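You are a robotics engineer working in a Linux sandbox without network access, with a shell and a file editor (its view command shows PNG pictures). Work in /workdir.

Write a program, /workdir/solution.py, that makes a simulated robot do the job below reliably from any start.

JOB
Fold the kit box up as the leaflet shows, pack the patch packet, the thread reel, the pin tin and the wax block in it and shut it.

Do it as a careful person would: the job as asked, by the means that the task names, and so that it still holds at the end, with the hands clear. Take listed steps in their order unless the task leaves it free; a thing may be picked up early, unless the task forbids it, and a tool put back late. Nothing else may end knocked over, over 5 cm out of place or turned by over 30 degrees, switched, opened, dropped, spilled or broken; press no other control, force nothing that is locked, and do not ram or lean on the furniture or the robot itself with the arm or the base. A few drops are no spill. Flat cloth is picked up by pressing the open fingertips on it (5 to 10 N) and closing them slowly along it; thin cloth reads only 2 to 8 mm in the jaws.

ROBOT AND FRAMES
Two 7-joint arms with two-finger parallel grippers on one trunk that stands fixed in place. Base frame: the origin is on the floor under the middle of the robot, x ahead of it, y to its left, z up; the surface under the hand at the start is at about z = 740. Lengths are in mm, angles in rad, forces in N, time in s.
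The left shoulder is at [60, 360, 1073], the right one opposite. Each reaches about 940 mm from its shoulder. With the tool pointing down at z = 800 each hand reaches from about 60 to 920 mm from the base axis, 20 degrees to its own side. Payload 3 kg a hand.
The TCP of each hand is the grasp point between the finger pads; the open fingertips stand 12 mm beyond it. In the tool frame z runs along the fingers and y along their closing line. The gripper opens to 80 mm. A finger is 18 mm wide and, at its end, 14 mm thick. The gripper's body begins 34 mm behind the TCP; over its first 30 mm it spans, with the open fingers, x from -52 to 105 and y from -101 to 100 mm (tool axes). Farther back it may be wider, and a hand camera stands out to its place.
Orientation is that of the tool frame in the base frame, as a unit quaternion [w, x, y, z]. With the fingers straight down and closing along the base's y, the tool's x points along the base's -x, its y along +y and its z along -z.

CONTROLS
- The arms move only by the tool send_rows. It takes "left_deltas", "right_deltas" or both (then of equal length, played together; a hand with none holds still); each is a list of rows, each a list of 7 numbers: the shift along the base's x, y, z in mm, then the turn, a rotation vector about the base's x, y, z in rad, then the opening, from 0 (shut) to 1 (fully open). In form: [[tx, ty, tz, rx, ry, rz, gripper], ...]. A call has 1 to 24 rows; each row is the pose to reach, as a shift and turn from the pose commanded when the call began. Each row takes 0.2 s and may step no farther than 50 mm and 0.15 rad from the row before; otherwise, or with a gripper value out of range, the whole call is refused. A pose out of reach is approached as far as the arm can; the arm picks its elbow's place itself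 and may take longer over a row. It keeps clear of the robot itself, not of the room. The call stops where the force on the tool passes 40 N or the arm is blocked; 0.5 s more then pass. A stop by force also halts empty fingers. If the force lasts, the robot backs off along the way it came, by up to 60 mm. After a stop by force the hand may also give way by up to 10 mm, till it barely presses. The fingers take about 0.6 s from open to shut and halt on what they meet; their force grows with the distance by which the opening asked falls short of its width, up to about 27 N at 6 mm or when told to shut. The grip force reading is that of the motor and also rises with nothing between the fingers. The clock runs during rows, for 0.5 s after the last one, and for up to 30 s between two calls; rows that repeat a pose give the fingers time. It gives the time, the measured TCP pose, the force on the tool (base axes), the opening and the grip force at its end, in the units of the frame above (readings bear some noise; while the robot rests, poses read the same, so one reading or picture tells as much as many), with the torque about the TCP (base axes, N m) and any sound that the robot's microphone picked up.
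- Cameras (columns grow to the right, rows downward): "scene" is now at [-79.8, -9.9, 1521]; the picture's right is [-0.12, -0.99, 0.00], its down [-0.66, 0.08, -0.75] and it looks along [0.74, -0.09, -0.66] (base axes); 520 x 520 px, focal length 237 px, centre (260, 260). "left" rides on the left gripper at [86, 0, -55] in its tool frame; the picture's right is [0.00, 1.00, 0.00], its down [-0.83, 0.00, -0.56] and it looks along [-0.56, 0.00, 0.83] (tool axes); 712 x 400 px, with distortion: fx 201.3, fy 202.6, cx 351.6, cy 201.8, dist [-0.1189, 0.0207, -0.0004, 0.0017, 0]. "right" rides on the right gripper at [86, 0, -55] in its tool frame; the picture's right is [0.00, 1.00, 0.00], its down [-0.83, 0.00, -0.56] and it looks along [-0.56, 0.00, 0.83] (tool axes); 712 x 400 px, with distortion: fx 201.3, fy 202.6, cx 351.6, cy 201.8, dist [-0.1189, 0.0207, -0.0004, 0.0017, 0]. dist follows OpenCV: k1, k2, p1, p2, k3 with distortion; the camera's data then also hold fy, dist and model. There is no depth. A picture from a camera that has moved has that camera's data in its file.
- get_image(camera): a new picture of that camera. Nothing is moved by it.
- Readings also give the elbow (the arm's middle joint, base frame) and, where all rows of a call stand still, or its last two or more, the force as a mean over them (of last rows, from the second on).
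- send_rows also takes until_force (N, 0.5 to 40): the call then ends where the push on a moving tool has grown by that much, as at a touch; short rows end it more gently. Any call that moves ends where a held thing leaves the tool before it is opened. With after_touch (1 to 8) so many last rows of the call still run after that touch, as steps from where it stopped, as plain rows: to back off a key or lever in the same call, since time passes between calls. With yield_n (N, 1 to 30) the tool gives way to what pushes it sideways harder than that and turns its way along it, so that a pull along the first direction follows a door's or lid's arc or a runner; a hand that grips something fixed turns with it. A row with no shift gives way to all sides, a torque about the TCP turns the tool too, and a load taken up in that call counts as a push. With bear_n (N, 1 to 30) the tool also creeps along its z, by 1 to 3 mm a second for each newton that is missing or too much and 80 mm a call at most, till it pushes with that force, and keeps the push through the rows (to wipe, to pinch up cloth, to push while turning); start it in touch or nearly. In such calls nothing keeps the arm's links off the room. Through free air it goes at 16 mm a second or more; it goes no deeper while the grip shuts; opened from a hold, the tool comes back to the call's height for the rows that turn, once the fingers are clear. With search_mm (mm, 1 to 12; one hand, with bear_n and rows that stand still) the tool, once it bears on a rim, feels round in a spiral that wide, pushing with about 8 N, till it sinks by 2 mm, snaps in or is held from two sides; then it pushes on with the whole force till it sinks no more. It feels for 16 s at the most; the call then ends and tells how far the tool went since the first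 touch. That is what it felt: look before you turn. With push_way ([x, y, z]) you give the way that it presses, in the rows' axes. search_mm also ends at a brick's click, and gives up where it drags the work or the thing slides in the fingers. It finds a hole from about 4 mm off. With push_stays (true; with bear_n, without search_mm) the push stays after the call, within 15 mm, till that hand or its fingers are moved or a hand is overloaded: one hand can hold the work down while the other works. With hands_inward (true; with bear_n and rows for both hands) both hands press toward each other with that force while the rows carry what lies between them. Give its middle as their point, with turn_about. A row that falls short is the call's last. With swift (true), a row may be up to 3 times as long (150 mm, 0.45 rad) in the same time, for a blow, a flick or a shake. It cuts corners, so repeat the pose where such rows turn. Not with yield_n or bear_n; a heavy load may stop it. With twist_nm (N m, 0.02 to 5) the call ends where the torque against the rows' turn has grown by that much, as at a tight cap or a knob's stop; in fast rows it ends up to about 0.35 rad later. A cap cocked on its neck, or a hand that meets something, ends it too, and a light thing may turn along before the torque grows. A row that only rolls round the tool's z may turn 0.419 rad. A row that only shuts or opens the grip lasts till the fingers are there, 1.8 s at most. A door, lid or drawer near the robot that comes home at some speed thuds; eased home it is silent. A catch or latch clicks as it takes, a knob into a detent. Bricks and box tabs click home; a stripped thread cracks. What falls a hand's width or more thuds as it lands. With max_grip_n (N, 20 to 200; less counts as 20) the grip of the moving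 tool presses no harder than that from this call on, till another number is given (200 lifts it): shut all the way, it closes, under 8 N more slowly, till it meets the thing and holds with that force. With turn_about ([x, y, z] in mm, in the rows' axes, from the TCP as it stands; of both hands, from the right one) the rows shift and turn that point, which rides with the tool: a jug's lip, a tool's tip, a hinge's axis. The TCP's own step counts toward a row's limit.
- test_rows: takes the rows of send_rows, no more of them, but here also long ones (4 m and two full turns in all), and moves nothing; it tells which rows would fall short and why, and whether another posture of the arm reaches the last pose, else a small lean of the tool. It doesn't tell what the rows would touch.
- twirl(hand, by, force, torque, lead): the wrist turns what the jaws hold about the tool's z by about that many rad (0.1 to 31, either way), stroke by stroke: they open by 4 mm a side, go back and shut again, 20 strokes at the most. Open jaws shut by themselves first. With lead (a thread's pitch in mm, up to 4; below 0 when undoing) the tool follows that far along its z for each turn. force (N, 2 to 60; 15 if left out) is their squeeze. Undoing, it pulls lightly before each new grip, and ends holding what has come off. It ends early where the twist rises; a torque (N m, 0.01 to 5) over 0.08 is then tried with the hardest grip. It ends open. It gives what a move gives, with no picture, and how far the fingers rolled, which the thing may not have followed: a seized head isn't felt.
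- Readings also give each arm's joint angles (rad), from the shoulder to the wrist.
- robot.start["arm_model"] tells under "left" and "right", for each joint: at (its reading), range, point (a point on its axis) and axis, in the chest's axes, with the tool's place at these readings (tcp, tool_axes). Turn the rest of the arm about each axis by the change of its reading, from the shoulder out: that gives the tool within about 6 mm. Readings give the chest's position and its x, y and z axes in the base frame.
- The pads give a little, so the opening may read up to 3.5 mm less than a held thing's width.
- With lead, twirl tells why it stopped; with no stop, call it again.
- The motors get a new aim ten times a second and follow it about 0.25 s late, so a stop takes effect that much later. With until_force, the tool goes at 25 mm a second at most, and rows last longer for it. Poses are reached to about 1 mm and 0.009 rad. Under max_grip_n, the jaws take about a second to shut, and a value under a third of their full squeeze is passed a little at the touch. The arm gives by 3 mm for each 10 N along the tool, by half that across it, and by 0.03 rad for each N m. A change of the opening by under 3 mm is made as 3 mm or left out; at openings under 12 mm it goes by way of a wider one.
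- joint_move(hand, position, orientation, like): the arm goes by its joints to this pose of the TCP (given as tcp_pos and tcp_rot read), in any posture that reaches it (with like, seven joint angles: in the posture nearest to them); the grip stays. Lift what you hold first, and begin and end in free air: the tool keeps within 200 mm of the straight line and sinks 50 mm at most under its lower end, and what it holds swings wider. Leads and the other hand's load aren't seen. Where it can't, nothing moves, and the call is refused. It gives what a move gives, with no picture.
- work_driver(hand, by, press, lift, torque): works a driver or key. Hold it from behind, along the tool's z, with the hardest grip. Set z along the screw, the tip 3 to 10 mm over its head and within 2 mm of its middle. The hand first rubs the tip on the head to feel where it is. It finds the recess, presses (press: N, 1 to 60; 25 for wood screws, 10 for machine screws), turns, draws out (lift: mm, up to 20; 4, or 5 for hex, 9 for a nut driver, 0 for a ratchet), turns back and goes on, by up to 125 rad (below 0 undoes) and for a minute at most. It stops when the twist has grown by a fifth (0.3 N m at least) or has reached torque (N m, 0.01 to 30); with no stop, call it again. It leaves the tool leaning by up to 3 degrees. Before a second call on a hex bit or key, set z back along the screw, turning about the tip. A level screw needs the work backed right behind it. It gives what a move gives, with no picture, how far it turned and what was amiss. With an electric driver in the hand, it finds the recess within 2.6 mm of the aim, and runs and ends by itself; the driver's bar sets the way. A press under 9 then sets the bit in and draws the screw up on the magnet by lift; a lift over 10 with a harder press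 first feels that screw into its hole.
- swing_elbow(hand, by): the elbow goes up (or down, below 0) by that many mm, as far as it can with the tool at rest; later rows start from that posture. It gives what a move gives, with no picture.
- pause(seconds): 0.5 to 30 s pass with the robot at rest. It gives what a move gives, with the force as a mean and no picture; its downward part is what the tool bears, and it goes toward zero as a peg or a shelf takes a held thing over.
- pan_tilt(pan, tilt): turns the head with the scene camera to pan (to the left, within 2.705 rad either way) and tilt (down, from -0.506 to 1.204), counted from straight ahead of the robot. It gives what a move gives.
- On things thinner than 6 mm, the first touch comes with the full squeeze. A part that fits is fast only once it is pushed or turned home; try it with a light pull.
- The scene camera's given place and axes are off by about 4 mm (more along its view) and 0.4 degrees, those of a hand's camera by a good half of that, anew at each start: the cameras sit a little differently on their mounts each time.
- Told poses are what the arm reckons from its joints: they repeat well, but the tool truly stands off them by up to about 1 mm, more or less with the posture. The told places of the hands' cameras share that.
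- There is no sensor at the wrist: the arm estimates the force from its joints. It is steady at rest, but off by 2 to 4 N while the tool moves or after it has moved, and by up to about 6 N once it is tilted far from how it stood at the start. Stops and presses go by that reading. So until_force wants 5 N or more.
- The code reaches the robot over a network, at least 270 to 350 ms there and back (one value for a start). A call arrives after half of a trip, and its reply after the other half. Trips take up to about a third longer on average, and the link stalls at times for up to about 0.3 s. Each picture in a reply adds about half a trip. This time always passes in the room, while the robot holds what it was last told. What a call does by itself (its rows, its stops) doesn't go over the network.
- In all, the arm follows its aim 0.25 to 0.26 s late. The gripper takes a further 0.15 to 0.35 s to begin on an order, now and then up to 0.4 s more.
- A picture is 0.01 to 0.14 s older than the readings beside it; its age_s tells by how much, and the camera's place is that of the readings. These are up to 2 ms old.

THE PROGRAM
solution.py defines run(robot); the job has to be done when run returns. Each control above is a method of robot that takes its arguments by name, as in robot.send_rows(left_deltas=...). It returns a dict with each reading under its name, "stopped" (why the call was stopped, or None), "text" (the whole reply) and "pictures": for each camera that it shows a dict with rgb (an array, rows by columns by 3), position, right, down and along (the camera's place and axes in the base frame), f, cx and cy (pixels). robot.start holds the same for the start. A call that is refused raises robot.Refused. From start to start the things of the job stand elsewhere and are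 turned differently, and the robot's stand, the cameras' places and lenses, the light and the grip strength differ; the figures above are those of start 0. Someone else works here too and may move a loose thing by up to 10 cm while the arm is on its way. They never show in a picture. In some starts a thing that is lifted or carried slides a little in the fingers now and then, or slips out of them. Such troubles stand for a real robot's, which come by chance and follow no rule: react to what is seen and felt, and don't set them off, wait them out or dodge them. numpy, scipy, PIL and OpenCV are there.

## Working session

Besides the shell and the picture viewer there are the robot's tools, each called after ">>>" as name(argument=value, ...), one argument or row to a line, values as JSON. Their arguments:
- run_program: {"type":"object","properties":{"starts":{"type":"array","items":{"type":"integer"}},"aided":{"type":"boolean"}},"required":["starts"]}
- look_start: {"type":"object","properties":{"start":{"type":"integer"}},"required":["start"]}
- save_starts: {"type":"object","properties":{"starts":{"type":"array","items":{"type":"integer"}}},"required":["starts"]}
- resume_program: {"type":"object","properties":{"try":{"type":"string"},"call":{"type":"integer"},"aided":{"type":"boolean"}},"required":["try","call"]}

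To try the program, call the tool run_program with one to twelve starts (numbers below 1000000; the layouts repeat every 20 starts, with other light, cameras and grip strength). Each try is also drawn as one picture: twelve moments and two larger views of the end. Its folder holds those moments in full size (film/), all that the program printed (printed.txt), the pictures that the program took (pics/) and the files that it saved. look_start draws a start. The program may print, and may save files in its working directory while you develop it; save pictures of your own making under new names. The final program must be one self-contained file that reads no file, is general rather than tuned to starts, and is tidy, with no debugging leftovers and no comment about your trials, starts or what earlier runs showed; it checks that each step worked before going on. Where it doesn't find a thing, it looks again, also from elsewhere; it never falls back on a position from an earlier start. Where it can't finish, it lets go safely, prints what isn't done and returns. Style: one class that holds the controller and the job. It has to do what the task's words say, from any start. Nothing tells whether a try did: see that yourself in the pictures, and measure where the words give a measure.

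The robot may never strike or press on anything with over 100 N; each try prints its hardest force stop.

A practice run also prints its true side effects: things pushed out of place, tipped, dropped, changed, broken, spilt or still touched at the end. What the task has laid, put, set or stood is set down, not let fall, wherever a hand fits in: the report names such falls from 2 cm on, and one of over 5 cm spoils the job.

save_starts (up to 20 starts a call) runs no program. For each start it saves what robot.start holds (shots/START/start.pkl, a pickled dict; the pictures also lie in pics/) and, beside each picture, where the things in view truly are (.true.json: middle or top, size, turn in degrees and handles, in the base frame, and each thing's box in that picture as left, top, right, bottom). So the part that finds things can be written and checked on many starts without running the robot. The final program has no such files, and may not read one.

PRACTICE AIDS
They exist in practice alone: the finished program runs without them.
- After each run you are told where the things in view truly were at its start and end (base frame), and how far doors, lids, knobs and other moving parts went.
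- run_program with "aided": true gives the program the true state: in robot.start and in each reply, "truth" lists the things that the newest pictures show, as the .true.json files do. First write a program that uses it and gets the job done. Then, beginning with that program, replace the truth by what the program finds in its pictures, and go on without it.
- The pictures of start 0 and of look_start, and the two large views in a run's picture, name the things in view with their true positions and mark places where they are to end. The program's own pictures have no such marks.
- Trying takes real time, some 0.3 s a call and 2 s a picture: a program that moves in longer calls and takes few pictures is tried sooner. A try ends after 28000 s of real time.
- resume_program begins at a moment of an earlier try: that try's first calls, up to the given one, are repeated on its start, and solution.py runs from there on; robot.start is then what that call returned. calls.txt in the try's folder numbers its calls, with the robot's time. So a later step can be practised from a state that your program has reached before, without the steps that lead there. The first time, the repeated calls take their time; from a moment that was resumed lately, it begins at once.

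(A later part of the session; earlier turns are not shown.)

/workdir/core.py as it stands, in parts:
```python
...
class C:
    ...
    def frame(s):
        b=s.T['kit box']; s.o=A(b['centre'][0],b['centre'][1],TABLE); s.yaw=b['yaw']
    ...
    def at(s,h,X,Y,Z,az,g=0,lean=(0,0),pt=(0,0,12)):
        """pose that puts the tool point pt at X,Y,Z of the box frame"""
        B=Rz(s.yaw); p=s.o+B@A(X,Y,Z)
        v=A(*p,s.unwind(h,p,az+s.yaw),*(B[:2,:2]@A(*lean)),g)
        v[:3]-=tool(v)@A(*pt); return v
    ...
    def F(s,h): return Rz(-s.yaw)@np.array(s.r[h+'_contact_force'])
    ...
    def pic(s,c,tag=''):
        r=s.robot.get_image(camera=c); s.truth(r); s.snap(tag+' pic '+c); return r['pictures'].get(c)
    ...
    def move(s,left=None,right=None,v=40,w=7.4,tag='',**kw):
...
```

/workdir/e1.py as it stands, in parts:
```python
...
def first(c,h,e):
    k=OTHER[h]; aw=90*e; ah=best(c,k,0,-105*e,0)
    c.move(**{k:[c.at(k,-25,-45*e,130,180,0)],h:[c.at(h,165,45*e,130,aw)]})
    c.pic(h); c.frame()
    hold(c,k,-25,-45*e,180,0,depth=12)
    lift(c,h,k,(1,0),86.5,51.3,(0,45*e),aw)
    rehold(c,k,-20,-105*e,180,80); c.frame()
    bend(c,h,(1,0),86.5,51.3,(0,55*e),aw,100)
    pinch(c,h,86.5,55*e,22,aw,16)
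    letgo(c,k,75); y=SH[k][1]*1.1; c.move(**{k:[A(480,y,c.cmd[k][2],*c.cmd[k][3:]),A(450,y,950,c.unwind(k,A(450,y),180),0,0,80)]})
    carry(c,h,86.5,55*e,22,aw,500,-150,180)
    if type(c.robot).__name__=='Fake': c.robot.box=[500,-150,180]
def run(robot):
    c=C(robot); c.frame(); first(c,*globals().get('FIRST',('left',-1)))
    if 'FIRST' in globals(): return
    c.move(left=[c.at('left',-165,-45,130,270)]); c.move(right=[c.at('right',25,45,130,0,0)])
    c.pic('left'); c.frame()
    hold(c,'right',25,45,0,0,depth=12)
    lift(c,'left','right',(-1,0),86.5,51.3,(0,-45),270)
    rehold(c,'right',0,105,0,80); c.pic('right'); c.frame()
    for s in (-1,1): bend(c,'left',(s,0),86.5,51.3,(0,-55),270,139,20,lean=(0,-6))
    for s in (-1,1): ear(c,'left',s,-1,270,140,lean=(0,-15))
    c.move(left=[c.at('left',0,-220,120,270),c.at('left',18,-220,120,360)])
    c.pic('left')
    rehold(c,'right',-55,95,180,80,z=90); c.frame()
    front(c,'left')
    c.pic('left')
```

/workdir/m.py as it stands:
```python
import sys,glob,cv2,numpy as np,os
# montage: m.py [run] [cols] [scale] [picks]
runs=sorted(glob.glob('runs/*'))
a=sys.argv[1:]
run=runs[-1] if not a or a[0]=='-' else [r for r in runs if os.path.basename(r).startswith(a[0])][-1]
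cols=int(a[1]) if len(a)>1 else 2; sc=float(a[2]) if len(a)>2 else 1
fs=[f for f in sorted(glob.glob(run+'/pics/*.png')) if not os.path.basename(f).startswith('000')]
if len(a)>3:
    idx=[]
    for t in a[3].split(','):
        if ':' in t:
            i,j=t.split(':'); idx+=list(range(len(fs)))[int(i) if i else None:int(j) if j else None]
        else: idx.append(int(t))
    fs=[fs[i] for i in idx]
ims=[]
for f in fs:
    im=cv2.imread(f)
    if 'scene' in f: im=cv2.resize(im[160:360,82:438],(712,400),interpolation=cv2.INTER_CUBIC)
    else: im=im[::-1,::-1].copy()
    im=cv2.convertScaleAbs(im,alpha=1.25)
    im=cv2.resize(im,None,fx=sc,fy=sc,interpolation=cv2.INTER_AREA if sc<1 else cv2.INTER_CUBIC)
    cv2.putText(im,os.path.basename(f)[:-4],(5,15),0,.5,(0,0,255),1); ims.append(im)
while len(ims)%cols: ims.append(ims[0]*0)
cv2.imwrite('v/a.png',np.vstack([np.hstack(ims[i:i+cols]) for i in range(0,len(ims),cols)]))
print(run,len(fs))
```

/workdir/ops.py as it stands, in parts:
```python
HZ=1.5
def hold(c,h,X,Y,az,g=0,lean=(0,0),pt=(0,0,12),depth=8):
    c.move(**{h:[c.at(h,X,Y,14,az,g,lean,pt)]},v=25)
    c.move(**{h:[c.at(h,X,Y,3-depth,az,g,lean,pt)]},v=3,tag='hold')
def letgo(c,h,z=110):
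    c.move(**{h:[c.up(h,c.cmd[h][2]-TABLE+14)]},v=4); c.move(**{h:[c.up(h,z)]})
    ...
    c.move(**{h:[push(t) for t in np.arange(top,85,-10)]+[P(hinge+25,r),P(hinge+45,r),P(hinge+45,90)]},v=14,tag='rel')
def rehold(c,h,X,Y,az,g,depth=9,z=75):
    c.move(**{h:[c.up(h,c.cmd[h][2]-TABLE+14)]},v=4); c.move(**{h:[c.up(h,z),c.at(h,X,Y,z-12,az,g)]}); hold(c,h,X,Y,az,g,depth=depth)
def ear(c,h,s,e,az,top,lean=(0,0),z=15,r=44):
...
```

```bash
cd /workdir && ./L && python3 m.py - 3 0.66
```

```text
 # 0 pic left box[600, -53] y161.0
hold r tcp[-25.8 44.8 15. ] e[-0.8 -0.2 12. ] F[5.5 7.2 26.8] # 1 hold box[601, -53] y161.0
lift l tcp[123.6 -46.5 56.6] e[1.9 -1.5 0.9] F[6.5 -1.6 1.6] lift r tcp[-26.9 43.8 15.2] e[-3.4 -1.2 12.2] F[0.4 4.1 23.8] # 2 lift box[602, -52] y161.0 RS=60
 r tcp[-27. 43.7 15.1] e[-2. -1.3 12.1] F[2.3 5.7 25.4] rel l tcp[171.6 -44.9 99.4] e[0.4 0.1 -0.6] F[0.7 0.4 -1.4] # 3 rel box[603, -52] y161.0 RS=27
hold r tcp[-20.7 105.1 15. ] e[-0.7 0.1 9. ] F[4.6 3.7 21.8] w=80.1 # 4 hold box[601, -52] y161.0 RS=27
over l tcp[95. -54.8 55.7] e[0.2 0.2 1.3] F[6.5 -0.1 1.4] # 5 over box[602, -52] y160.0 RS=96
rel l tcp[145.9 -55.2 101.4] e[0.4 -0.2 -0.6] F[-0.5 0.6 -3.2] # 6 rel box[603, -52] y160.0 RS=48
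pinch l tcp[86.5 -54.9 34.4] e[-0. 0.1 0.4] F[2.2 2. -0.9] w=2.7 # 7 pinch box[602, -51] y161.0 RS=89
moved l tcp[86.4 -54.7 35.2] e[-0.1 0.3 0.2] F[1. -2.8 -0.3] w=2.7 # 8 moved box[501, -148] y-180.0 RS=89
free l tcp[86.6 -55.1 99.4] e[0.1 -0.1 -0.6] F[0. -1.6 -1.6] w=79.7 # 9 free box[511, -150] y178.0 RS=49
 # 10 pic left box[511, -150] y178.0 RS=49
hold r tcp[25. 45.9 14.9] e[0. 0.9 11.9] F[9.5 4.6 35.4] # 11 hold box[511, -150] y178.0 RS=49
lift l tcp[-150.7 -45.7 14.3] e[-29. -0.7 -41.4] F[1.5 -0.2 -1.7] stopped in row 10 (right hand): the force on the tool passed its limitlift r tcp[24.1 45.7 15.2] e[0.6 0.7 12.2] F[-2.9 0.2 1.5] stopped in row 10 (right hand): the force on the tool passed its limit EXTRA stopped in row 10 (right hand): the force on the tool passed its limit at 51 N (the readings are from after the stop); the commanded pose is now the measured one
 # 12 STOP box[510, -149] y179.0 RS=49
runs/020_start10 2
```

```bash
cd /workdir && python3 - <<'E'
s=open('ops.py').read()
a=s.index('def hold'); b=s.index('def letgo')
s=s[:a]+'''def hold(c,h,X,Y,az,g=0,lean=(0,0),pt=(0,0,12),force=23):
    P=lambda z:c.at(h,X,Y,z,az,g,lean,pt)
    c.move(**{h:[P(12)]},v=25); f0=c.F(h)[2]
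    c.move(**{h:[P(-3)]},v=2); d=np.clip(6*force/max(c.F(h)[2]-f0,1),6,12)
    c.move(**{h:[P(3-d)]},v=2,tag='hold')
'''+s[b:]
s=s.replace("def rehold(c,h,X,Y,az,g,depth=9,z=75)","def rehold(c,h,X,Y,az,g,z=75)").replace(",g,depth=depth)",",g)")
open('ops.py','w').write(s)
s=open('e1.py').read().replace(",depth=12","")
s=s.replace("c=C(robot); c.frame(); first(c,*globals().get('FIRST',('left',-1)))","c=C(robot)\n    if STAGE<1: c.frame(); first(c,*globals().get('FIRST',('left',-1)))")
s=s.replace("    c.move(left=[c.at('left',-165,-45,130,270)]);","    if STAGE: c.pic('left'); c.frame()\n    c.move(left=[c.at('left',-165,-45,130,270)]);")
open('e1.py','w').write('STAGE=1\n'+s)
E
cat core.py ops.py e1.py > solution.py; cat runs/020*/calls.txt | sed -n 20,33p | tr '\n' ';'
```

```text
20 46.2 s send_rows;21 52.0 s send_rows;22 53.9 s send_rows;23 59.4 s send_rows;24 62.0 s send_rows;25 63.3 s send_rows;26 65.7 s send_rows;27 68.5 s send_rows;28 68.9 s get_image;29 71.0 s send_rows;30 73.4 s send_rows;31 75.3 s send_rows;32 78.2 s send_rows;33 81.3 s send_rows;
```

```bash
cd /workdir && cat core.py && cat ops.py && cat e1.py
```

```text
import numpy as np, pickle
from scipy.spatial.transform import Rotation as Rot
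np.set_printoptions(precision=1,suppress=True,linewidth=200)
LOG=open('log.txt','w')
def log(*a): LOG.write(' '.join(str(x) for x in a)+'\n'); LOG.flush()
def A(*a): return np.array(a,float)
def rv(v): return Rot.from_rotvec(v).as_matrix()
def Rz(d): return rv([0,0,np.radians(d)])
def sind(d): return np.sin(np.radians(d))
def cosd(d): return np.cos(np.radians(d))
def wrap(d): return (d+180)%360-180
TABLE=740.0
SH={'left':A(60,360),'right':A(60,-360)}
MID={'left':-45,'right':45}
def tool(s):
    """s = x,y,z,azimuth,lean_x,lean_y,opening"""
    return rv(np.radians([-s[5],s[4],0]))@Rz(s[3])@np.diag([1.,-1,-1])
class Stopped(Exception): pass
class C:
    def __init__(s,robot):
        s.robot=robot; s.r=robot.start; s.cmd={}; s.T={}; s.snaps=[]; s.o=A(0,0,TABLE); s.yaw=0
        for h in SH: s.cmd[h]=s.measured(h)
        s.truth(s.r)
    def unwind(s,h,p,az):
        d=SH[h]-p[:2]; mid=np.degrees(np.arctan2(d[1],d[0]))%360+MID[h]
        return mid+wrap(az-mid)
    def measured(s,h):
        q=s.r[h+'_tcp_rot']; R=Rot.from_quat([q[1],q[2],q[3],q[0]]).as_matrix(); p=np.array(s.r[h+'_tcp_pos'])
        up=-R[:,2]; t=np.degrees(np.arccos(np.clip(up[2],-1,1))); l=up[:2]/max(np.hypot(*up[:2]),1e-9)*t
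        x=rv(np.radians([l[1],-l[0],0]))@R[:,0]; az=np.degrees(np.arctan2(x[1],x[0]))
        az=s.cmd[h][3]+wrap(az-s.cmd[h][3]) if h in s.cmd else s.unwind(h,p,az)
        return A(*p,az,*l,s.r[h+'_width'])
    def truth(s,r):
        s.last=r.get('truth',[])
        for t in s.last: s.T[t['name']]=t
    def frame(s):
        b=s.T['kit box']; s.o=A(b['centre'][0],b['centre'][1],TABLE); s.yaw=b['yaw']
    def ang(s,n): return s.T['kit box '+n]['now']
    def at(s,h,X,Y,Z,az,g=0,lean=(0,0),pt=(0,0,12)):
        """pose that puts the tool point pt at X,Y,Z of the box frame"""
        B=Rz(s.yaw); p=s.o+B@A(X,Y,Z)
        v=A(*p,s.unwind(h,p,az+s.yaw),*(B[:2,:2]@A(*lean)),g)
        v[:3]-=tool(v)@A(*pt); return v
    def up(s,h,z,g=None):
        v=s.cmd[h].copy(); v[2]=TABLE+z
        if g is not None: v[6]=g
        return v
    def F(s,h): return Rz(-s.yaw)@np.array(s.r[h+'_contact_force'])
    def snap(s,tag=''):
        out=[]
        for t in s.last:
            if t['name']=='kit box': out.append(f"box{t['centre'][:2]} y{t['yaw']} t{t['tilt']}")
            elif 'now' in t and t['name'].startswith('kit') and abs(t['now'])>1.5: out.append(f"{''.join(w[0] for w in t['name'].split()[2:]).upper()}={t['now']:.0f}")
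        log('   #',len(s.snaps),tag,' '.join(out))
        s.snaps.append(dict(tag=tag,T=dict(s.T),m={h:s.measured(h) for h in SH},q={h:s.r[h+'_joint angles'] for h in SH}))
        pickle.dump(s.snaps,open('snaps.pkl','wb'))
    def pic(s,c,tag=''):
        r=s.robot.get_image(camera=c); s.truth(r); s.snap(tag+' pic '+c); return r['pictures'].get(c)
    def path(s,h,wps,v,w):
        a=s.cmd[h]; out=[]
        for b in wps:
            d=b-a; n=max(1,int(np.ceil(max(np.linalg.norm(d[:3])/v,(abs(d[3])+np.hypot(d[4],d[5]))/w)-1e-6)))
            out+=[a+d*k/n for k in range(1,n+1)]; a=b
        return out
    def move(s,left=None,right=None,v=40,w=7.4,tag='',**kw):
        P={h:s.path(h,x,v,w) for h,x in (('left',left),('right',right)) if x is not None}
        n=max(len(p) for p in P.values())
        for h in P: P[h]+=[P[h][-1]]*(n-len(P[h]))
        for i in range(0,n,24):
            args={}
            for h in P:
                a=s.cmd[h]; R0=tool(a)
                args[h+'_deltas']=[[float(x) for x in (*(b[:3]-a[:3]),*Rot.from_matrix(tool(b)@R0.T).as_rotvec(),np.clip(b[6]/80,0,1))] for b in P[h][i:i+24]]
            if type(s.robot).__name__=='Fake': s.robot.plan({h:P[h][i:i+24] for h in P},tag,s)
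            r=s.robot.send_rows(**args,**kw); s.r=r; s.truth(r)
            for h in P:
                s.cmd[h]=P[h][i:i+24][-1].copy(); m=s.measured(h); B=Rz(-s.yaw)
                err=B@(m-s.cmd[h])[:3]
                if r['stopped'] or 'bear_n' in kw: s.cmd[h][:6]=m[:6]
                if tag or r['stopped'] or np.abs(err).max()>8:
                    log(f"{tag} {h[0]} tcp{B@(m[:3]-s.o)} e{err} F{s.F(h)} w={r[h+'_width']} gf={r[h+'_grasp_force']} {(r['stopped'] or '')[:70]}")
            odd=[l for l in r['text'].split('\n') if any(w in l for w in('short','clear','reach','limit','lean')) ]
            if odd: log('    EXTRA',' / '.join(odd)[:400])
            extra={k:r[k] for k in r if not (k.startswith(('left','right','chest','head','stopped','stops so')) or k in('text','t','truth','pictures'))}
            if extra: log('    EXTRA',extra)
            if r['stopped']:
                if 'until_force' not in kw: s.snap('STOP'); raise Stopped(r['stopped'])
                break
        if tag: s.snap(tag)
        return r
HZ=1.5
def hold(c,h,X,Y,az,g=0,lean=(0,0),pt=(0,0,12),force=23):
    P=lambda z:c.at(h,X,Y,z,az,g,lean,pt)
    c.move(**{h:[P(12)]},v=25); f0=c.F(h)[2]
    c.move(**{h:[P(-3)]},v=2); d=np.clip(6*force/max(c.F(h)[2]-f0,1),6,12)
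    c.move(**{h:[P(3-d)]},v=2,tag='hold')
def letgo(c,h,z=110):
    c.move(**{h:[c.up(h,c.cmd[h][2]-TABLE+14)]},v=4); c.move(**{h:[c.up(h,z)]})
def best(c,h,X,Y,az):
    """az or az+180, whichever suits the wrist"""
    p=c.at(h,X,Y,0,az)[:2]; d=SH[h]-p; mid=np.degrees(np.arctan2(d[1],d[0]))+MID[h]
    return az if abs(wrap(az+c.yaw-mid))<=90 else az+180
def lift(c,h,k,n,hinge,L,along,az,I=12):
    """raise a flat panel by its cut edge; k holds. n: outward direction"""
    n=A(*n); along=A(*along); k0=c.cmd[k].copy(); N=np.r_[Rz(c.yaw)[:2,:2]@n,0,0,0,0,0]
    def edge(t,i,dz=-.7): return c.at(h,*(n*(hinge+L*cosd(t)-i+14)+along),dz+L*sind(t),az)
    c.move(**{h:[edge(0,-12,90),edge(0,-12,14)]}); c.move(**{h:[edge(0,-10,4),edge(0,-8,1),edge(0,-6)]},v=2)
    S=[(0,i) for i in np.arange(-4.5,4.6,1.5)]+[(0,7),(2,I-2),(5,I),(9,I),(13,I),(18,I),(24,I),(30,I),(36,I-1),(42,I-2),(48,I-4),(54,I-5),(60,I-6)]
    share=lambda i:max(0,i-3)/2
    c.move(**{h:[edge(t,i-share(i)) for t,i in S],k:[k0+N*share(i) for t,i in S]},tag='lift')
    c.move(**{h:[edge(60,i) for i in(0,-6,-16,-30,-45)],k:[k0]*5}); c.move(**{h:[c.up(h,100)]},tag='rel')
def bend(c,h,n,hinge,L,along,az,top,secs=0,lean=(0,0)):
    n=A(*n); along=A(*along); r=L-10
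    def P(d,z,k=0): return c.at(h,*(n*(d+14)+along),z,az,0,A(*lean)*k)
    def push(t):
        k=np.clip((t-60)/60,0,1)
        if t<=90: return P(hinge+L*cosd(t)+1.5*sind(t),max(5,HZ+L*sind(t)-10),k)
        return P(hinge+r*cosd(t)+1.5*sind(t),HZ+r*sind(t)-1.5*cosd(t),k)
    c.move(**{h:[P(hinge+L+10,90),P(hinge+L+10,14)]})
    c.move(**{h:[P(hinge+L+5,5)]+[push(t) for t in np.arange(top,14,-7)[::-1]]},v=8,tag='over')
    if secs: c.robot.pause(seconds=secs)
    c.move(**{h:[push(t) for t in np.arange(top,85,-10)]+[P(hinge+25,r),P(hinge+45,r),P(hinge+45,90)]},v=14,tag='rel')
def rehold(c,h,X,Y,az,g,z=75):
    c.move(**{h:[c.up(h,c.cmd[h][2]-TABLE+14)]},v=4); c.move(**{h:[c.up(h,z),c.at(h,X,Y,z-12,az,g)]}); hold(c,h,X,Y,az,g)
def ear(c,h,s,e,az,top,lean=(0,0),z=15,r=44):
    """s: side (+1 right), e: end (-1 front)"""
    def P(t,z=z,r=r):
        u=A(-s*sind(t),e*cosd(t)); m=A(s*cosd(t),e*sind(t))
        k=np.clip((t-40)/80,0,1)
        XY=A(s*89,e*78.3)+r*u+m*(1.5+14*abs(m[0])+9*abs(m[1]))
        return c.at(h,*XY,z,az,0,A(*lean)*k)
    c.move(**{h:[P(-32,90),P(-32)]})
    c.move(**{h:[P(t) for t in np.linspace(-25,top,20)]},v=10,tag='ear')
    c.move(**{h:[P(t) for t in np.linspace(top,60,8)]+[P(55,90)]},v=14,tag='rel')

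def pinch(c,h,X,Y,z,az,out):
    c.move(**{h:[c.at(h,X+out,Y,90,az,80),c.at(h,X+out,Y,z,az,80)]},v=25)
    c.move(**{h:[c.at(h,X+out*k,Y,z,az,80*k) for k in np.linspace(1,0,8)]+[c.at(h,X,Y,z,az,0)]*2},tag='pinch')
def carry(c,h,X,Y,z,az,x,y,yaw,g=80):
    """slide the box to a new place by a pinched upright panel"""
    o,y0,az0=c.o.copy(),c.yaw,c.cmd[h][3]; turn=wrap(yaw-y0); P=[]
    for k in np.linspace(0,1,12):
        c.o=o+(A(x,y,TABLE)-o)*k; c.yaw=y0+turn*k; v=c.at(h,X,Y,z+1,az,0); v[3]=az0+turn*k; P.append(v)
    c.move(**{h:P},v=15,w=4,tag='moved')
    v=c.cmd[h].copy(); v[6]=g; c.move(**{h:[v]*2}); c.move(**{h:[c.up(h,100)]},tag='free')
def chain(t1,t2,t3):
    d=lambda a:A(-cosd(a),sind(a))
    h2=A(-81.6,HZ)+51*d(t1); h3=h2+6.7*d(t1+t2); f=t1+t2+t3
    return h3,d(f),A(-sind(f),-cosd(f)),A(-81.6,HZ),d(t1),A(-sind(t1),-cosd(t1))
def front(c,h,X=18):
    def edge(t,i=3.5,dz=-.7):
        h3,d,*_=chain(t,.5*t,.42*t); E=h3+48.2*d
        return c.at(h,X,E[0]+i-14,E[1]-HZ+dz,0)
    def one(t1,t23,roll,g,r=36):
        h3,d,m,*_=chain(t1,t23*.53,t23*.47); y=A(cosd(roll),sind(roll))
        C1=h3+r*d+m*(1.5+7*abs(m@y))
        return c.at(h,X,*C1,0,g,(0,-roll),(0,-(g/2+7),12))
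    def two(t1,t23,r=36,q=44,gap=0):
        h3,d,m,h1,d1,m1=chain(t1,t23*.53,t23*.47); y=A(1,0)
        for _ in range(4):
            C1=h3+r*d+m*(1.5+7*abs(m@y)); C2=h1+q*d1+m1*(1.5+gap+7*abs(m1@y))
            if C2[1]>C1[1]: C2[1]=C1[1]
            y=(C1-C2)/np.linalg.norm(C1-C2)
        return one(t1,t23,np.degrees(np.arctan2(y[1],y[0])),np.linalg.norm(C1-C2)-14,r)
    c.move(**{h:[edge(0,-12,90),edge(0,-12,14)]}); c.move(**{h:[edge(0,-10,4),edge(0,-8,1),edge(0,-6)]},v=2)
    c.move(**{h:[edge(0,i) for i in np.arange(-4.5,6.1,1.5)]+[edge(t,np.interp(t,[0,4,10,47],[6,8,6,1]),np.interp(t,[0,10,47],[-.7,-1,-9])) for t in (1,2,4,6,9,12,16,20,25,30,35,41,47)]},tag='lift')
    c.pic('scene')
    e=two(57,78,gap=2); roll=np.hypot(*e[4:6]); log('roll',roll,e[6])
    c.move(**{h:[one(47+10*k,42+36*k,roll*k,e[6]*k) for k in np.linspace(.1,1,10)]},tag='roll')
    c.move(**{h:[two(57+33*k,78-18*k) for k in np.linspace(0,1,8)]},v=8,tag='wall')
    for t in (80,100,120,140,155):
        c.move(**{h:[two(90,a) for a in (t-10,t-5,t)]},v=6,tag=f'over{t}')
    c.pic(h)
    z=c.cmd[h][2]-TABLE-12
    c.move(**{h:[c.at(h,X,-83.1+g/2,14,0,g) for g in (16,12)]+[c.at(h,X,-78.3,14,0,0)]*4},v=3,tag='squeeze')
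    c.move(**{h:[c.at(h,X,-78.3,14,0,40)]*2+[c.at(h,X,-78.3,100,0,40)]},tag='rel')
STAGE=1
OTHER={'left':'right','right':'left'}
def first(c,h,e):
    k=OTHER[h]; aw=90*e; ah=best(c,k,0,-105*e,0)
    c.move(**{k:[c.at(k,-25,-45*e,130,180,0)],h:[c.at(h,165,45*e,130,aw)]})
    c.pic(h); c.frame()
    hold(c,k,-25,-45*e,180,0)
    lift(c,h,k,(1,0),86.5,51.3,(0,45*e),aw)
    rehold(c,k,-20,-105*e,180,80); c.frame()
    bend(c,h,(1,0),86.5,51.3,(0,55*e),aw,100)
    pinch(c,h,86.5,55*e,22,aw,16)
    letgo(c,k,75); y=SH[k][1]*1.1; c.move(**{k:[A(480,y,c.cmd[k][2],*c.cmd[k][3:]),A(450,y,950,c.unwind(k,A(450,y),180),0,0,80)]})
    carry(c,h,86.5,55*e,22,aw,500,-150,180)
    if type(c.robot).__name__=='Fake': c.robot.box=[500,-150,180]
def run(robot):
    c=C(robot)
    if STAGE<1: c.frame(); first(c,*globals().get('FIRST',('left',-1)))
    if 'FIRST' in globals(): return
    if STAGE: c.pic('left'); c.frame()
    c.move(left=[c.at('left',-165,-45,130,270)]); c.move(right=[c.at('right',25,45,130,0,0)])
    c.pic('left'); c.frame()
    hold(c,'right',25,45,0,0)
    lift(c,'left','right',(-1,0),86.5,51.3,(0,-45),270)
    rehold(c,'right',0,105,0,80); c.pic('right'); c.frame()
    for s in (-1,1): bend(c,'left',(s,0),86.5,51.3,(0,-55),270,139,20,lean=(0,-6))
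    for s in (-1,1): ear(c,'left',s,-1,270,140,lean=(0,-15))
    c.move(left=[c.at('left',0,-220,120,270),c.at('left',18,-220,120,360)])
    c.pic('left')
    rehold(c,'right',-55,95,180,80,z=90); c.frame()
    front(c,'left')
    c.pic('left')
```

```bash
cd /workdir && cat L && cat m.py && cat sn.py && ls runs | tail -5 && tail -40 runs/020_start10/calls.txt
```

```text
#!/bin/bash
cat $(ls -d /workdir/runs/* | tail -1)/log.txt | sed 's/ gf=[0-9.]*//; s/w=0.0//; s/ t0//' | awk '{printf "%s%s", $0, (/^ +#|EXTRA|^[^ ]*$/ ? "\n" : "")}' | sed 's/  */ /g; s/\[ /[/g; s/\.0,/,/g; s/\.0\]/]/g' | sed -n "${1:-1},\$p"
import sys,glob,cv2,numpy as np,os
# montage: m.py [run] [cols] [scale] [picks]
runs=sorted(glob.glob('runs/*'))
a=sys.argv[1:]
run=runs[-1] if not a or a[0]=='-' else [r for r in runs if os.path.basename(r).startswith(a[0])][-1]
cols=int(a[1]) if len(a)>1 else 2; sc=float(a[2]) if len(a)>2 else 1
fs=[f for f in sorted(glob.glob(run+'/pics/*.png')) if not os.path.basename(f).startswith('000')]
if len(a)>3:
    idx=[]
    for t in a[3].split(','):
        if ':' in t:
            i,j=t.split(':'); idx+=list(range(len(fs)))[int(i) if i else None:int(j) if j else None]
        else: idx.append(int(t))
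    fs=[fs[i] for i in idx]
ims=[]
for f in fs:
    im=cv2.imread(f)
    if 'scene' in f: im=cv2.resize(im[160:360,82:438],(712,400),interpolation=cv2.INTER_CUBIC)
    else: im=im[::-1,::-1].copy()
    im=cv2.convertScaleAbs(im,alpha=1.25)
    im=cv2.resize(im,None,fx=sc,fy=sc,interpolation=cv2.INTER_AREA if sc<1 else cv2.INTER_CUBIC)
    cv2.putText(im,os.path.basename(f)[:-4],(5,15),0,.5,(0,0,255),1); ims.append(im)
while len(ims)%cols: ims.append(ims[0]*0)
cv2.imwrite('v/a.png',np.vstack([np.hstack(ims[i:i+cols]) for i in range(0,len(ims),cols)]))
print(run,len(fs))
import sys,glob,pickle,numpy as np,cv2,kin,os
os.makedirs('/tmp/fk',exist_ok=True); cwd=os.getcwd(); sys.path.insert(0,cwd); os.chdir('/tmp/fk'); import core; os.chdir(cwd)
run=sorted(glob.glob('runs/*'))[-1] if len(sys.argv)<3 else glob.glob('runs/'+sys.argv[2]+'*')[0]
S=pickle.load(open(run+'/snaps.pkl','rb')); ims=[]
for i in sys.argv[1].split(','):
    s=S[int(i)]; b=s['T']['kit box']; B=core.Rz(-b['yaw']); o=np.array([*b['centre'][:2],740])
    ang={n[8:]:t['now'] for n,t in s['T'].items() if 'now' in t}
    ims.append(kin.draw(ang,[(B@(s['m'][h][:3]-o),B@core.tool(s['m'][h]),s['m'][h][6]) for h in('left','right')],f"{i} {s['tag']}",sc=1.0))
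cv2.imwrite('v/a.png',np.vstack(ims))
018_start10
019_start10
019_start17
019_start18
020_start10
1 5.1 s send_rows
2 5.5 s get_image
3 7.6 s send_rows
4 10.0 s send_rows
5 11.7 s send_rows
6 14.6 s send_rows
7 19.4 s send_rows
8 21.3 s send_rows
9 23.3 s send_rows
10 25.0 s send_rows
11 26.6 s send_rows
12 27.9 s send_rows
13 30.2 s send_rows
14 31.6 s send_rows
15 35.6 s send_rows
16 38.4 s send_rows
17 40.3 s send_rows
18 43.2 s send_rows
19 44.9 s send_rows
20 46.2 s send_rows
21 52.0 s send_rows
22 53.9 s send_rows
23 59.4 s send_rows
24 62.0 s send_rows
25 63.3 s send_rows
26 65.7 s send_rows
27 68.5 s send_rows
28 68.9 s get_image
29 71.0 s send_rows
30 73.4 s send_rows
31 75.3 s send_rows
32 78.2 s send_rows
33 81.3 s send_rows
```

```bash
cd /workdir && cat core.py ops.py e1.py > solution.py && python3 -c "import ast;ast.parse(open('solution.py').read())" && cat kin.py | head -120
```

```text
import numpy as np, pickle, cv2
from scipy.spatial.transform import Rotation as Rot
AM=pickle.load(open('/workdir/shots/0/start.pkl','rb'))['arm_model']
def rvm(v):
    t=np.linalg.norm(v)
    if t<1e-12: return np.eye(3)
    k=v/t; K=np.array([[0,-k[2],k[1]],[k[2],0,-k[0]],[-k[1],k[0],0]])
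    return np.eye(3)+np.sin(t)*K+(1-np.cos(t))*K@K
def fk(h,q):
    m=AM[h]; R=np.eye(3); t=np.array([0,0,1073.1]); P=[];Ax=[]
    for i in range(7):
        p=np.array(m['point'][i]); a=np.array(m['axis'][i]); a=a/np.linalg.norm(a)
        P.append(R@p+t); Ax.append(R@a)
        Q=rvm(a*(q[i]-m['at'][i])); t=t+R@(p-Q@p); R=R@Q
    return R@np.array(m['tcp'])+t, R@np.array(m['tool_axes']).T, np.array(P), np.array(Ax)
def ik(h,q,p,R):
    q=np.array(q,float); rg=np.array(AM[h]['range'])
    for it in range(40):
        p0,R0,P,Ax=fk(h,q); e=np.r_[(p-p0)/300,Rot.from_matrix(R@R0.T).as_rotvec()]
        if np.abs(e).max()<1e-3: break
        J=np.vstack([np.cross(Ax,p0-P).T/300,Ax.T])
        m=np.minimum(q-rg[:,0],rg[:,1]-q); W=np.diag(np.clip(m/0.3,0.05,1))
        dq=W@J.T@np.linalg.solve(J@W@J.T+1e-3*np.eye(6),e)
        q=np.clip(q+dq*min(1,0.2/np.abs(dq).max()),rg[:,0],rg[:,1])
    return q,np.abs(e).max()*300,np.minimum(q-rg[:,0],rg[:,1]-q).min()
def line(a,b,r,d=14):
    n=int(np.linalg.norm(b-a)/d)+2
    return np.c_[np.linspace(a,b,n),np.full(n,r)]
def A(*a): return np.array(a,float)
def _hand():
    S=[line(A(0,-80,-54),A(0,80,-54),20,10)]
    for x in (-11,11):
        for z in (-65,-85,-103): S.append(line(A(x,-82,z),A(x,82,z),21,12))
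    S+=[line(A(-40,0,-57),A(-40,0,-85),13),A(90,0,-62,17)[None],line(A(88,0,-62),A(30,0,-90),8)]
    return np.vstack(S)
HAND=_hand()
def spheres(h,q,g):
    p,R,P,Ax=fk(h,q); T=lambda v:p+R@v
    H=np.c_[HAND[:,:3]@R.T+p,HAND[:,3]]
    F=[line(T(A(0,s*(g/2+7),3)),T(A(0,s*(g/2+14),-30)),10,8) for s in (1,-1)]
    W=P[4]; E=P[3]; d=(E-W)/np.linalg.norm(E-W)
    L=[line(T(A(0,0,-135)),T(A(0,0,-235)),48),line(T(A(0,-65,-135)),T(A(0,65,-135)),24),line(T(A(0,0,-207)),W,54),
       line(W-Ax[5]*55,W+Ax[5]*55,58),line(W+Ax[5]*70,W+Ax[5]*45+d*170,38),line(W-Ax[5]*70,W-Ax[5]*45+d*170,38),line(W,E,64,25),line(E,P[0],75,30)]
    return H,np.vstack(F),np.vstack(L)
def gap(a,b):
    D=np.linalg.norm(a[:,None,:3]-b[None,:,:3],axis=2)-a[:,3,None]-b[None,:,3]
    return D.min()
# blank: name -> parent, hinge point, hinge axis, outline
def mir(P): return [(-x,y) for x,y in P]
def rect(a,b,c,d): return [(a,c),(b,c),(b,d),(a,d)]
PAN={'floor':(None,None,None,rect(-86.5,86.5,-81.6,81.6)),
 'front wall':('floor',(0,-81.6),(-1,0),rect(-87,87,-132.6,-81.6)),'wall top':('front wall',(0,-132.6),(-1,0),rect(-83,83,-139.3,-132.6)),
 'inner wall':('wall top',(0,-139.3),(-1,0),rect(-82,82,-188.5,-139.3)),'back wall':('floor',(0,81.6),(1,0),rect(-86,86,81.6,132.6)),
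 'lid':('back wall',(0,132.6),(1,0),rect(-82,82,132.6,286)),'lid flap':('lid',(0,286),(1,0),[(-76,286),(76,286),(65,328),(-65,328)])}
for n,s in (('right',1),('left',-1)):
    f=(lambda P:P) if s>0 else mir
    PAN[n+' side']=('floor',(86.5*s,0),(0,-s),f(rect(86.5,137.8,-78.3,78.3)))
    PAN[n+' front ear']=(n+' side',(0,-78.3),(-1,0),f([(89,-78.3),(136,-78.3),(136,-120),(127,-137),(89,-137)]))
    PAN[n+' back ear']=(n+' side',(0,78.3),(1,0),f([(89,78.3),(136,78.3),(136,117),(127,136),(89,136)]))
    PAN[n+' lid wing']=('lid',(82*s,0),(0,-s),f([(82,139),(96,146),(112,163),(125,187),(125,263),(82,279)]))
def panels(ang):
    T={}; out={}
    for n,(par,hp,ax,pl) in PAN.items():
        if par is None: R,t=np.eye(3),A(0,0,1.5)
        else:
            R0,t0=T[par]; Q=rvm(A(*ax,0)*np.radians(ang.get(n,0))); p=A(*hp,0); R=R0@Q; t=t0+R0@(p-Q@p)
        T[n]=(R,t); out[n]=np.c_[np.array(pl),np.zeros(len(pl))]@R.T+t
    return out
def draw(ang,hands,title='',sc=1.15):
    """hands: list of (p,R,g) in the box frame; three orthographic views"""
    views=[(A(0,1,0),A(0,0,1),(-230,350),(-5,215)),(A(1,0,0),A(0,0,1),(-170,170),(-5,215)),(A(0,1,0),A(-1,0,0),(-230,350),(-145,145))]
    ims=[]
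    for k,(u,v,ur,vr) in enumerate(views):
        s=sc if k<2 else sc*220/290
        im=np.full((int(220*sc),int((ur[1]-ur[0])*s),3),255,'u1')
        pr=lambda P:np.c_[(P@u-ur[0])*s,(vr[1]-P@v)*s].round().astype('i4')
        for n,P in panels(ang).items(): cv2.polylines(im,[pr(P)],True,(0,140,0) if 'ear' in n else (200,0,200) if 'wing' in n or 'flap' in n else (20,70,150),1,cv2.LINE_AA)
        for (p,R,g),col in zip(hands,((255,0,0),(0,0,255))):
            B=[[(x,y,z) for x,y,z in [(a*20,b*93,-34) for a in(1,-1) for b in(1,-1)]+[(a*32,b*100,c) for a in(1,-1) for b in(1,-1) for c in(-55,-120)]],[(x,y,z) for x in(75,100) for y in(-12,12) for z in(-49,-75)]]
            for sg in (1,-1):
                B.append([(x,sg*(g/2+y),z) for x in(-9,9) for y in(0,14) for z in(12,-6)]); B.append([(x,sg*(g/2+y),z) for x in(-9,9) for y,z in((4,-6),(14,-6),(12,-34),(26,-34))])
            for b in B: cv2.polylines(im,[cv2.convexHull(pr(np.array(b,float)@R.T+p))],True,col,1,cv2.LINE_AA)
        cv2.rectangle(im,(0,0),(im.shape[1]-1,im.shape[0]-1),(180,180,180)); ims.append(im)
    im=np.hstack(ims); cv2.putText(im,title,(4,14),0,.45,(0,0,0),1,cv2.LINE_AA); return im
```

>>> resume_program(
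  try="020_start10",
  call=26,
  aided=true,
)

```text
start 10: the program crashed; ended at 168 s after 28 calls; force stops 1, the hardest at 44 N; side effects: kit box lid is still touched; kit box left front ear is still touched; picture: runs/021_start10/film.png
truly, at the start (base frame, mm): kit box middle [600.0, -53.0, 741.0], turned 161.0 degrees; patch packet middle [672.0, 293.0, 750.0], turned 21.0 degrees; kit box inside top [599.0, -55.0, 743.0], turned 161.0 degrees; thread reel middle [442.0, 164.0, 754.0], turned -60.0 degrees; pin tin middle [540.0, 354.0, 749.0], turned -16.0 degrees; wax block middle [595.0, 202.0, 749.0], turned -26.0 degrees; kit box left back ear middle [671.0, -191.0, 741.0], turned to 0.0 degrees (shut 90.0, open 0.0); kit box back wall middle [565.0, -155.0, 741.0], turned to -0.0 degrees (shut 90.0, open 0.0); kit box left lid wing middle [627.0, -287.0, 741.0], turned to 0.0 degrees (shut 90.0, open 0.0); kit box left side middle [706.0, -90.0, 741.0], turned to 0.0 degrees (shut 90.0, open 0.0); kit box lid middle [532.0, -251.0, 741.0], turned to 0.0 degrees (shut 90.0, open 0.0); kit box right front ear middle [529.0, 85.0, 741.0], turned to -0.0 degrees (shut 90.0, open 0.0); kit box right back ear middle [459.0, -118.0, 741.0], turned to 0.0 degrees (shut 90.0, open 0.0); box leaflet middle [894.0, -45.0, 873.0], turned -88.0 degrees; kit box right lid wing middle [435.0, -221.0, 741.0], turned to 0.0 degrees (shut 90.0, open 0.0); kit box left front ear middle [741.0, 12.0, 741.0], turned to -0.0 degrees (shut 90.0, open 0.0)
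truly, at the end (base frame, mm): kit box middle [497.0, -164.0, 742.0], turned -175.0 degrees; patch packet middle [672.0, 293.0, 750.0], turned 21.0 degrees; kit box inside top [498.0, -166.0, 743.0], turned -175.0 degrees; thread reel middle [442.0, 164.0, 754.0], turned -60.0 degrees; pin tin middle [540.0, 354.0, 749.0], turned -16.0 degrees; wax block middle [595.0, 202.0, 749.0], turned -26.0 degrees; kit box back wall middle [507.0, -271.0, 742.0], turned to -0.0 degrees (shut 90.0, open 0.0); kit box left front ear middle [557.0, -60.0, 769.0], turned to 45.6 degrees (shut 90.0, open 0.0); kit box front wall middle [488.0, -57.0, 741.0], turned to 0.0 degrees (shut 90.0, open 0.0); kit box left back ear middle [596.0, -263.0, 767.0], turned to -1.2 degrees (shut 90.0, open 0.0); kit box wall top middle [486.0, -28.0, 742.0], turned to 0.3 degrees (shut 90.0, open 0.0); kit box right back ear middle [416.0, -278.0, 767.0], turned to -0.5 degrees (shut 90.0, open 0.0); kit box inner wall middle [483.0, 0.0, 742.0], turned to 1.3 degrees (shut 90.0, open 0.0); kit box lid middle [515.0, -373.0, 741.0], turned to 0.0 degrees (shut 90.0, open 0.0); kit box left side middle [586.0, -156.0, 767.0], turned to 84.4 degrees (shut 90.0, open 0.0); kit box right side middle [407.0, -172.0, 767.0], turned to 79.8 degrees (shut 90.0, open 0.0)
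truly, parts that move: kit box left back ear turns from 90 (shut) to 0 (open) degrees: 0 at the start, -1.2 to 0.3 on the way, -1.2 at the end; kit box back wall turns from 90 (shut) to 0 (open) degrees: -0 at the start, -0.1 to -0 on the way, -0 at the end; kit box left lid wing turns from 90 (shut) to 0 (open) degrees: 0 at the start, 0 to 0.2 on the way, 0.2 at the end; kit box left side turns from 90 (shut) to 0 (open) degrees: 0 at the start, 0 to 134.7 on the way, 84.4 at the end; kit box lid turns from 90 (shut) to 0 (open) degrees: 0 at the start, 0 to 0 on the way, 0 at the end; kit box right front ear turns from 90 (shut) to 0 (open) degrees: -0 at the start, -0.5 to -0 on the way, -0.5 at the end; kit box right back ear turns from 90 (shut) to 0 (open) degrees: 0 at the start, -0.5 to 0 on the way, -0.5 at the end; kit box right lid wing turns from 90 (shut) to 0 (open) degrees: 0 at the start, 0 to 0 on the way, 0 at the end
Traceback (most recent call last):
  File "solution.py", line 202, in run
    for s in (-1,1): ear(c,'left',s,-1,270,140,lean=(0,-15))
                     ~~~^^^^^^^^^^^^^^^^^^^^^^^^^^^^^^^^^^^^
  File "solution.py", line 133, in ear
    c.move(**{h:[P(t) for t in np.linspace(-25,top,20)]},v=10,tag='ear')
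    ~~~~~~^^^^^^^^^^^^^^^^^^^^^^^^^^^^^^^^^^^^^^^^^^^^^^^^^^^^^^^^^^^^^^
  File "solution.py", line 87, in move
    if 'until_force' not in kw: s.snap('STOP'); raise Stopped(r['stopped'])
                                                ^^^^^^^^^^^^^^^^^^^^^^^^^^^
<run_path>.Stopped: stopped in row 16 (left hand): the force on the tool passed its limit at 44 N (the readings are from after the stop); the commanded pose is now the measured one
```

```bash
cd /workdir && ./L
```

```text
 # 0 pic left box[511, -150] y178.0
 # 1 pic left box[511, -150] y178.0 RS=49
hold r tcp[25.3 44.7 14.9] e[0.3 -0.3 7.7] F[5.2 2.8 24.2] # 2 hold box[511, -150] y178.0 RS=49
lift l tcp[-123. -47. 56.5] e[-1.4 -2. 0.8] F[-5.1 -3.1 -1.5] lift r tcp[24.6 44.1 15.1] e[1.1 -0.9 7.9] F[8.5 1.7 25.8] # 3 lift box[512, -149] y179.0 LS=63 RS=49
rel l tcp[-170.5 -45.5 99.9] e[0.6 -0.5 -0.1] F[0.6 -0.4 -1.8] # 4 rel box[512, -149] y179.0 RS=49 LS=29
hold r tcp[-0.1 104.5 15.1] e[-0.1 -0.5 7.8] F[7.4 1.8 24.2] w=79.7 # 5 hold box[512, -149] y179.0 LS=29 RS=49
 # 6 pic right box[512, -149] y179.0 LS=29 RS=49
over l tcp[-70.5 -56.5 44.8] e[-0.2 -0.3 3.1] F[-2.7 -0.8 1. ] # 7 over box[512, -149] y179.0 LS=134 RS=49
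rel l tcp[-144.9 -55.4 101.9] e[0.6 -0.4 -0.1] F[-1.6 0.9 -3.1] # 8 rel box[512, -149] y179.0 LS=80 RS=49
over l tcp[70.3 -56.3 44.4] e[-0. -0. 2.7] F[3.3 1.8 1.8] # 9 over box[513, -149] y179.0 RS=134 LS=80
rel l tcp[145.9 -55.4 101.8] e[0.4 -0.4 -0.2] F[1.1 -1.4 -1.8] # 10 rel box[513, -149] y179.0 RS=80 LS=80
ear l tcp[-53.9 -109. 30.4] e[-7. -49.7 3.8] F[2.2 -0.2 -3.4] w=9.7 stopped in row 16 (left hand): the force on the tool passed its limit EXTRA stopped in row 16 (left hand): the force on the tool passed its limit at 44 N (the readings are from after the stop); the commanded pose is now the measured one
 # 11 STOP box[498, -163] y-175.0 LFE=50 LS=86 RS=80
```

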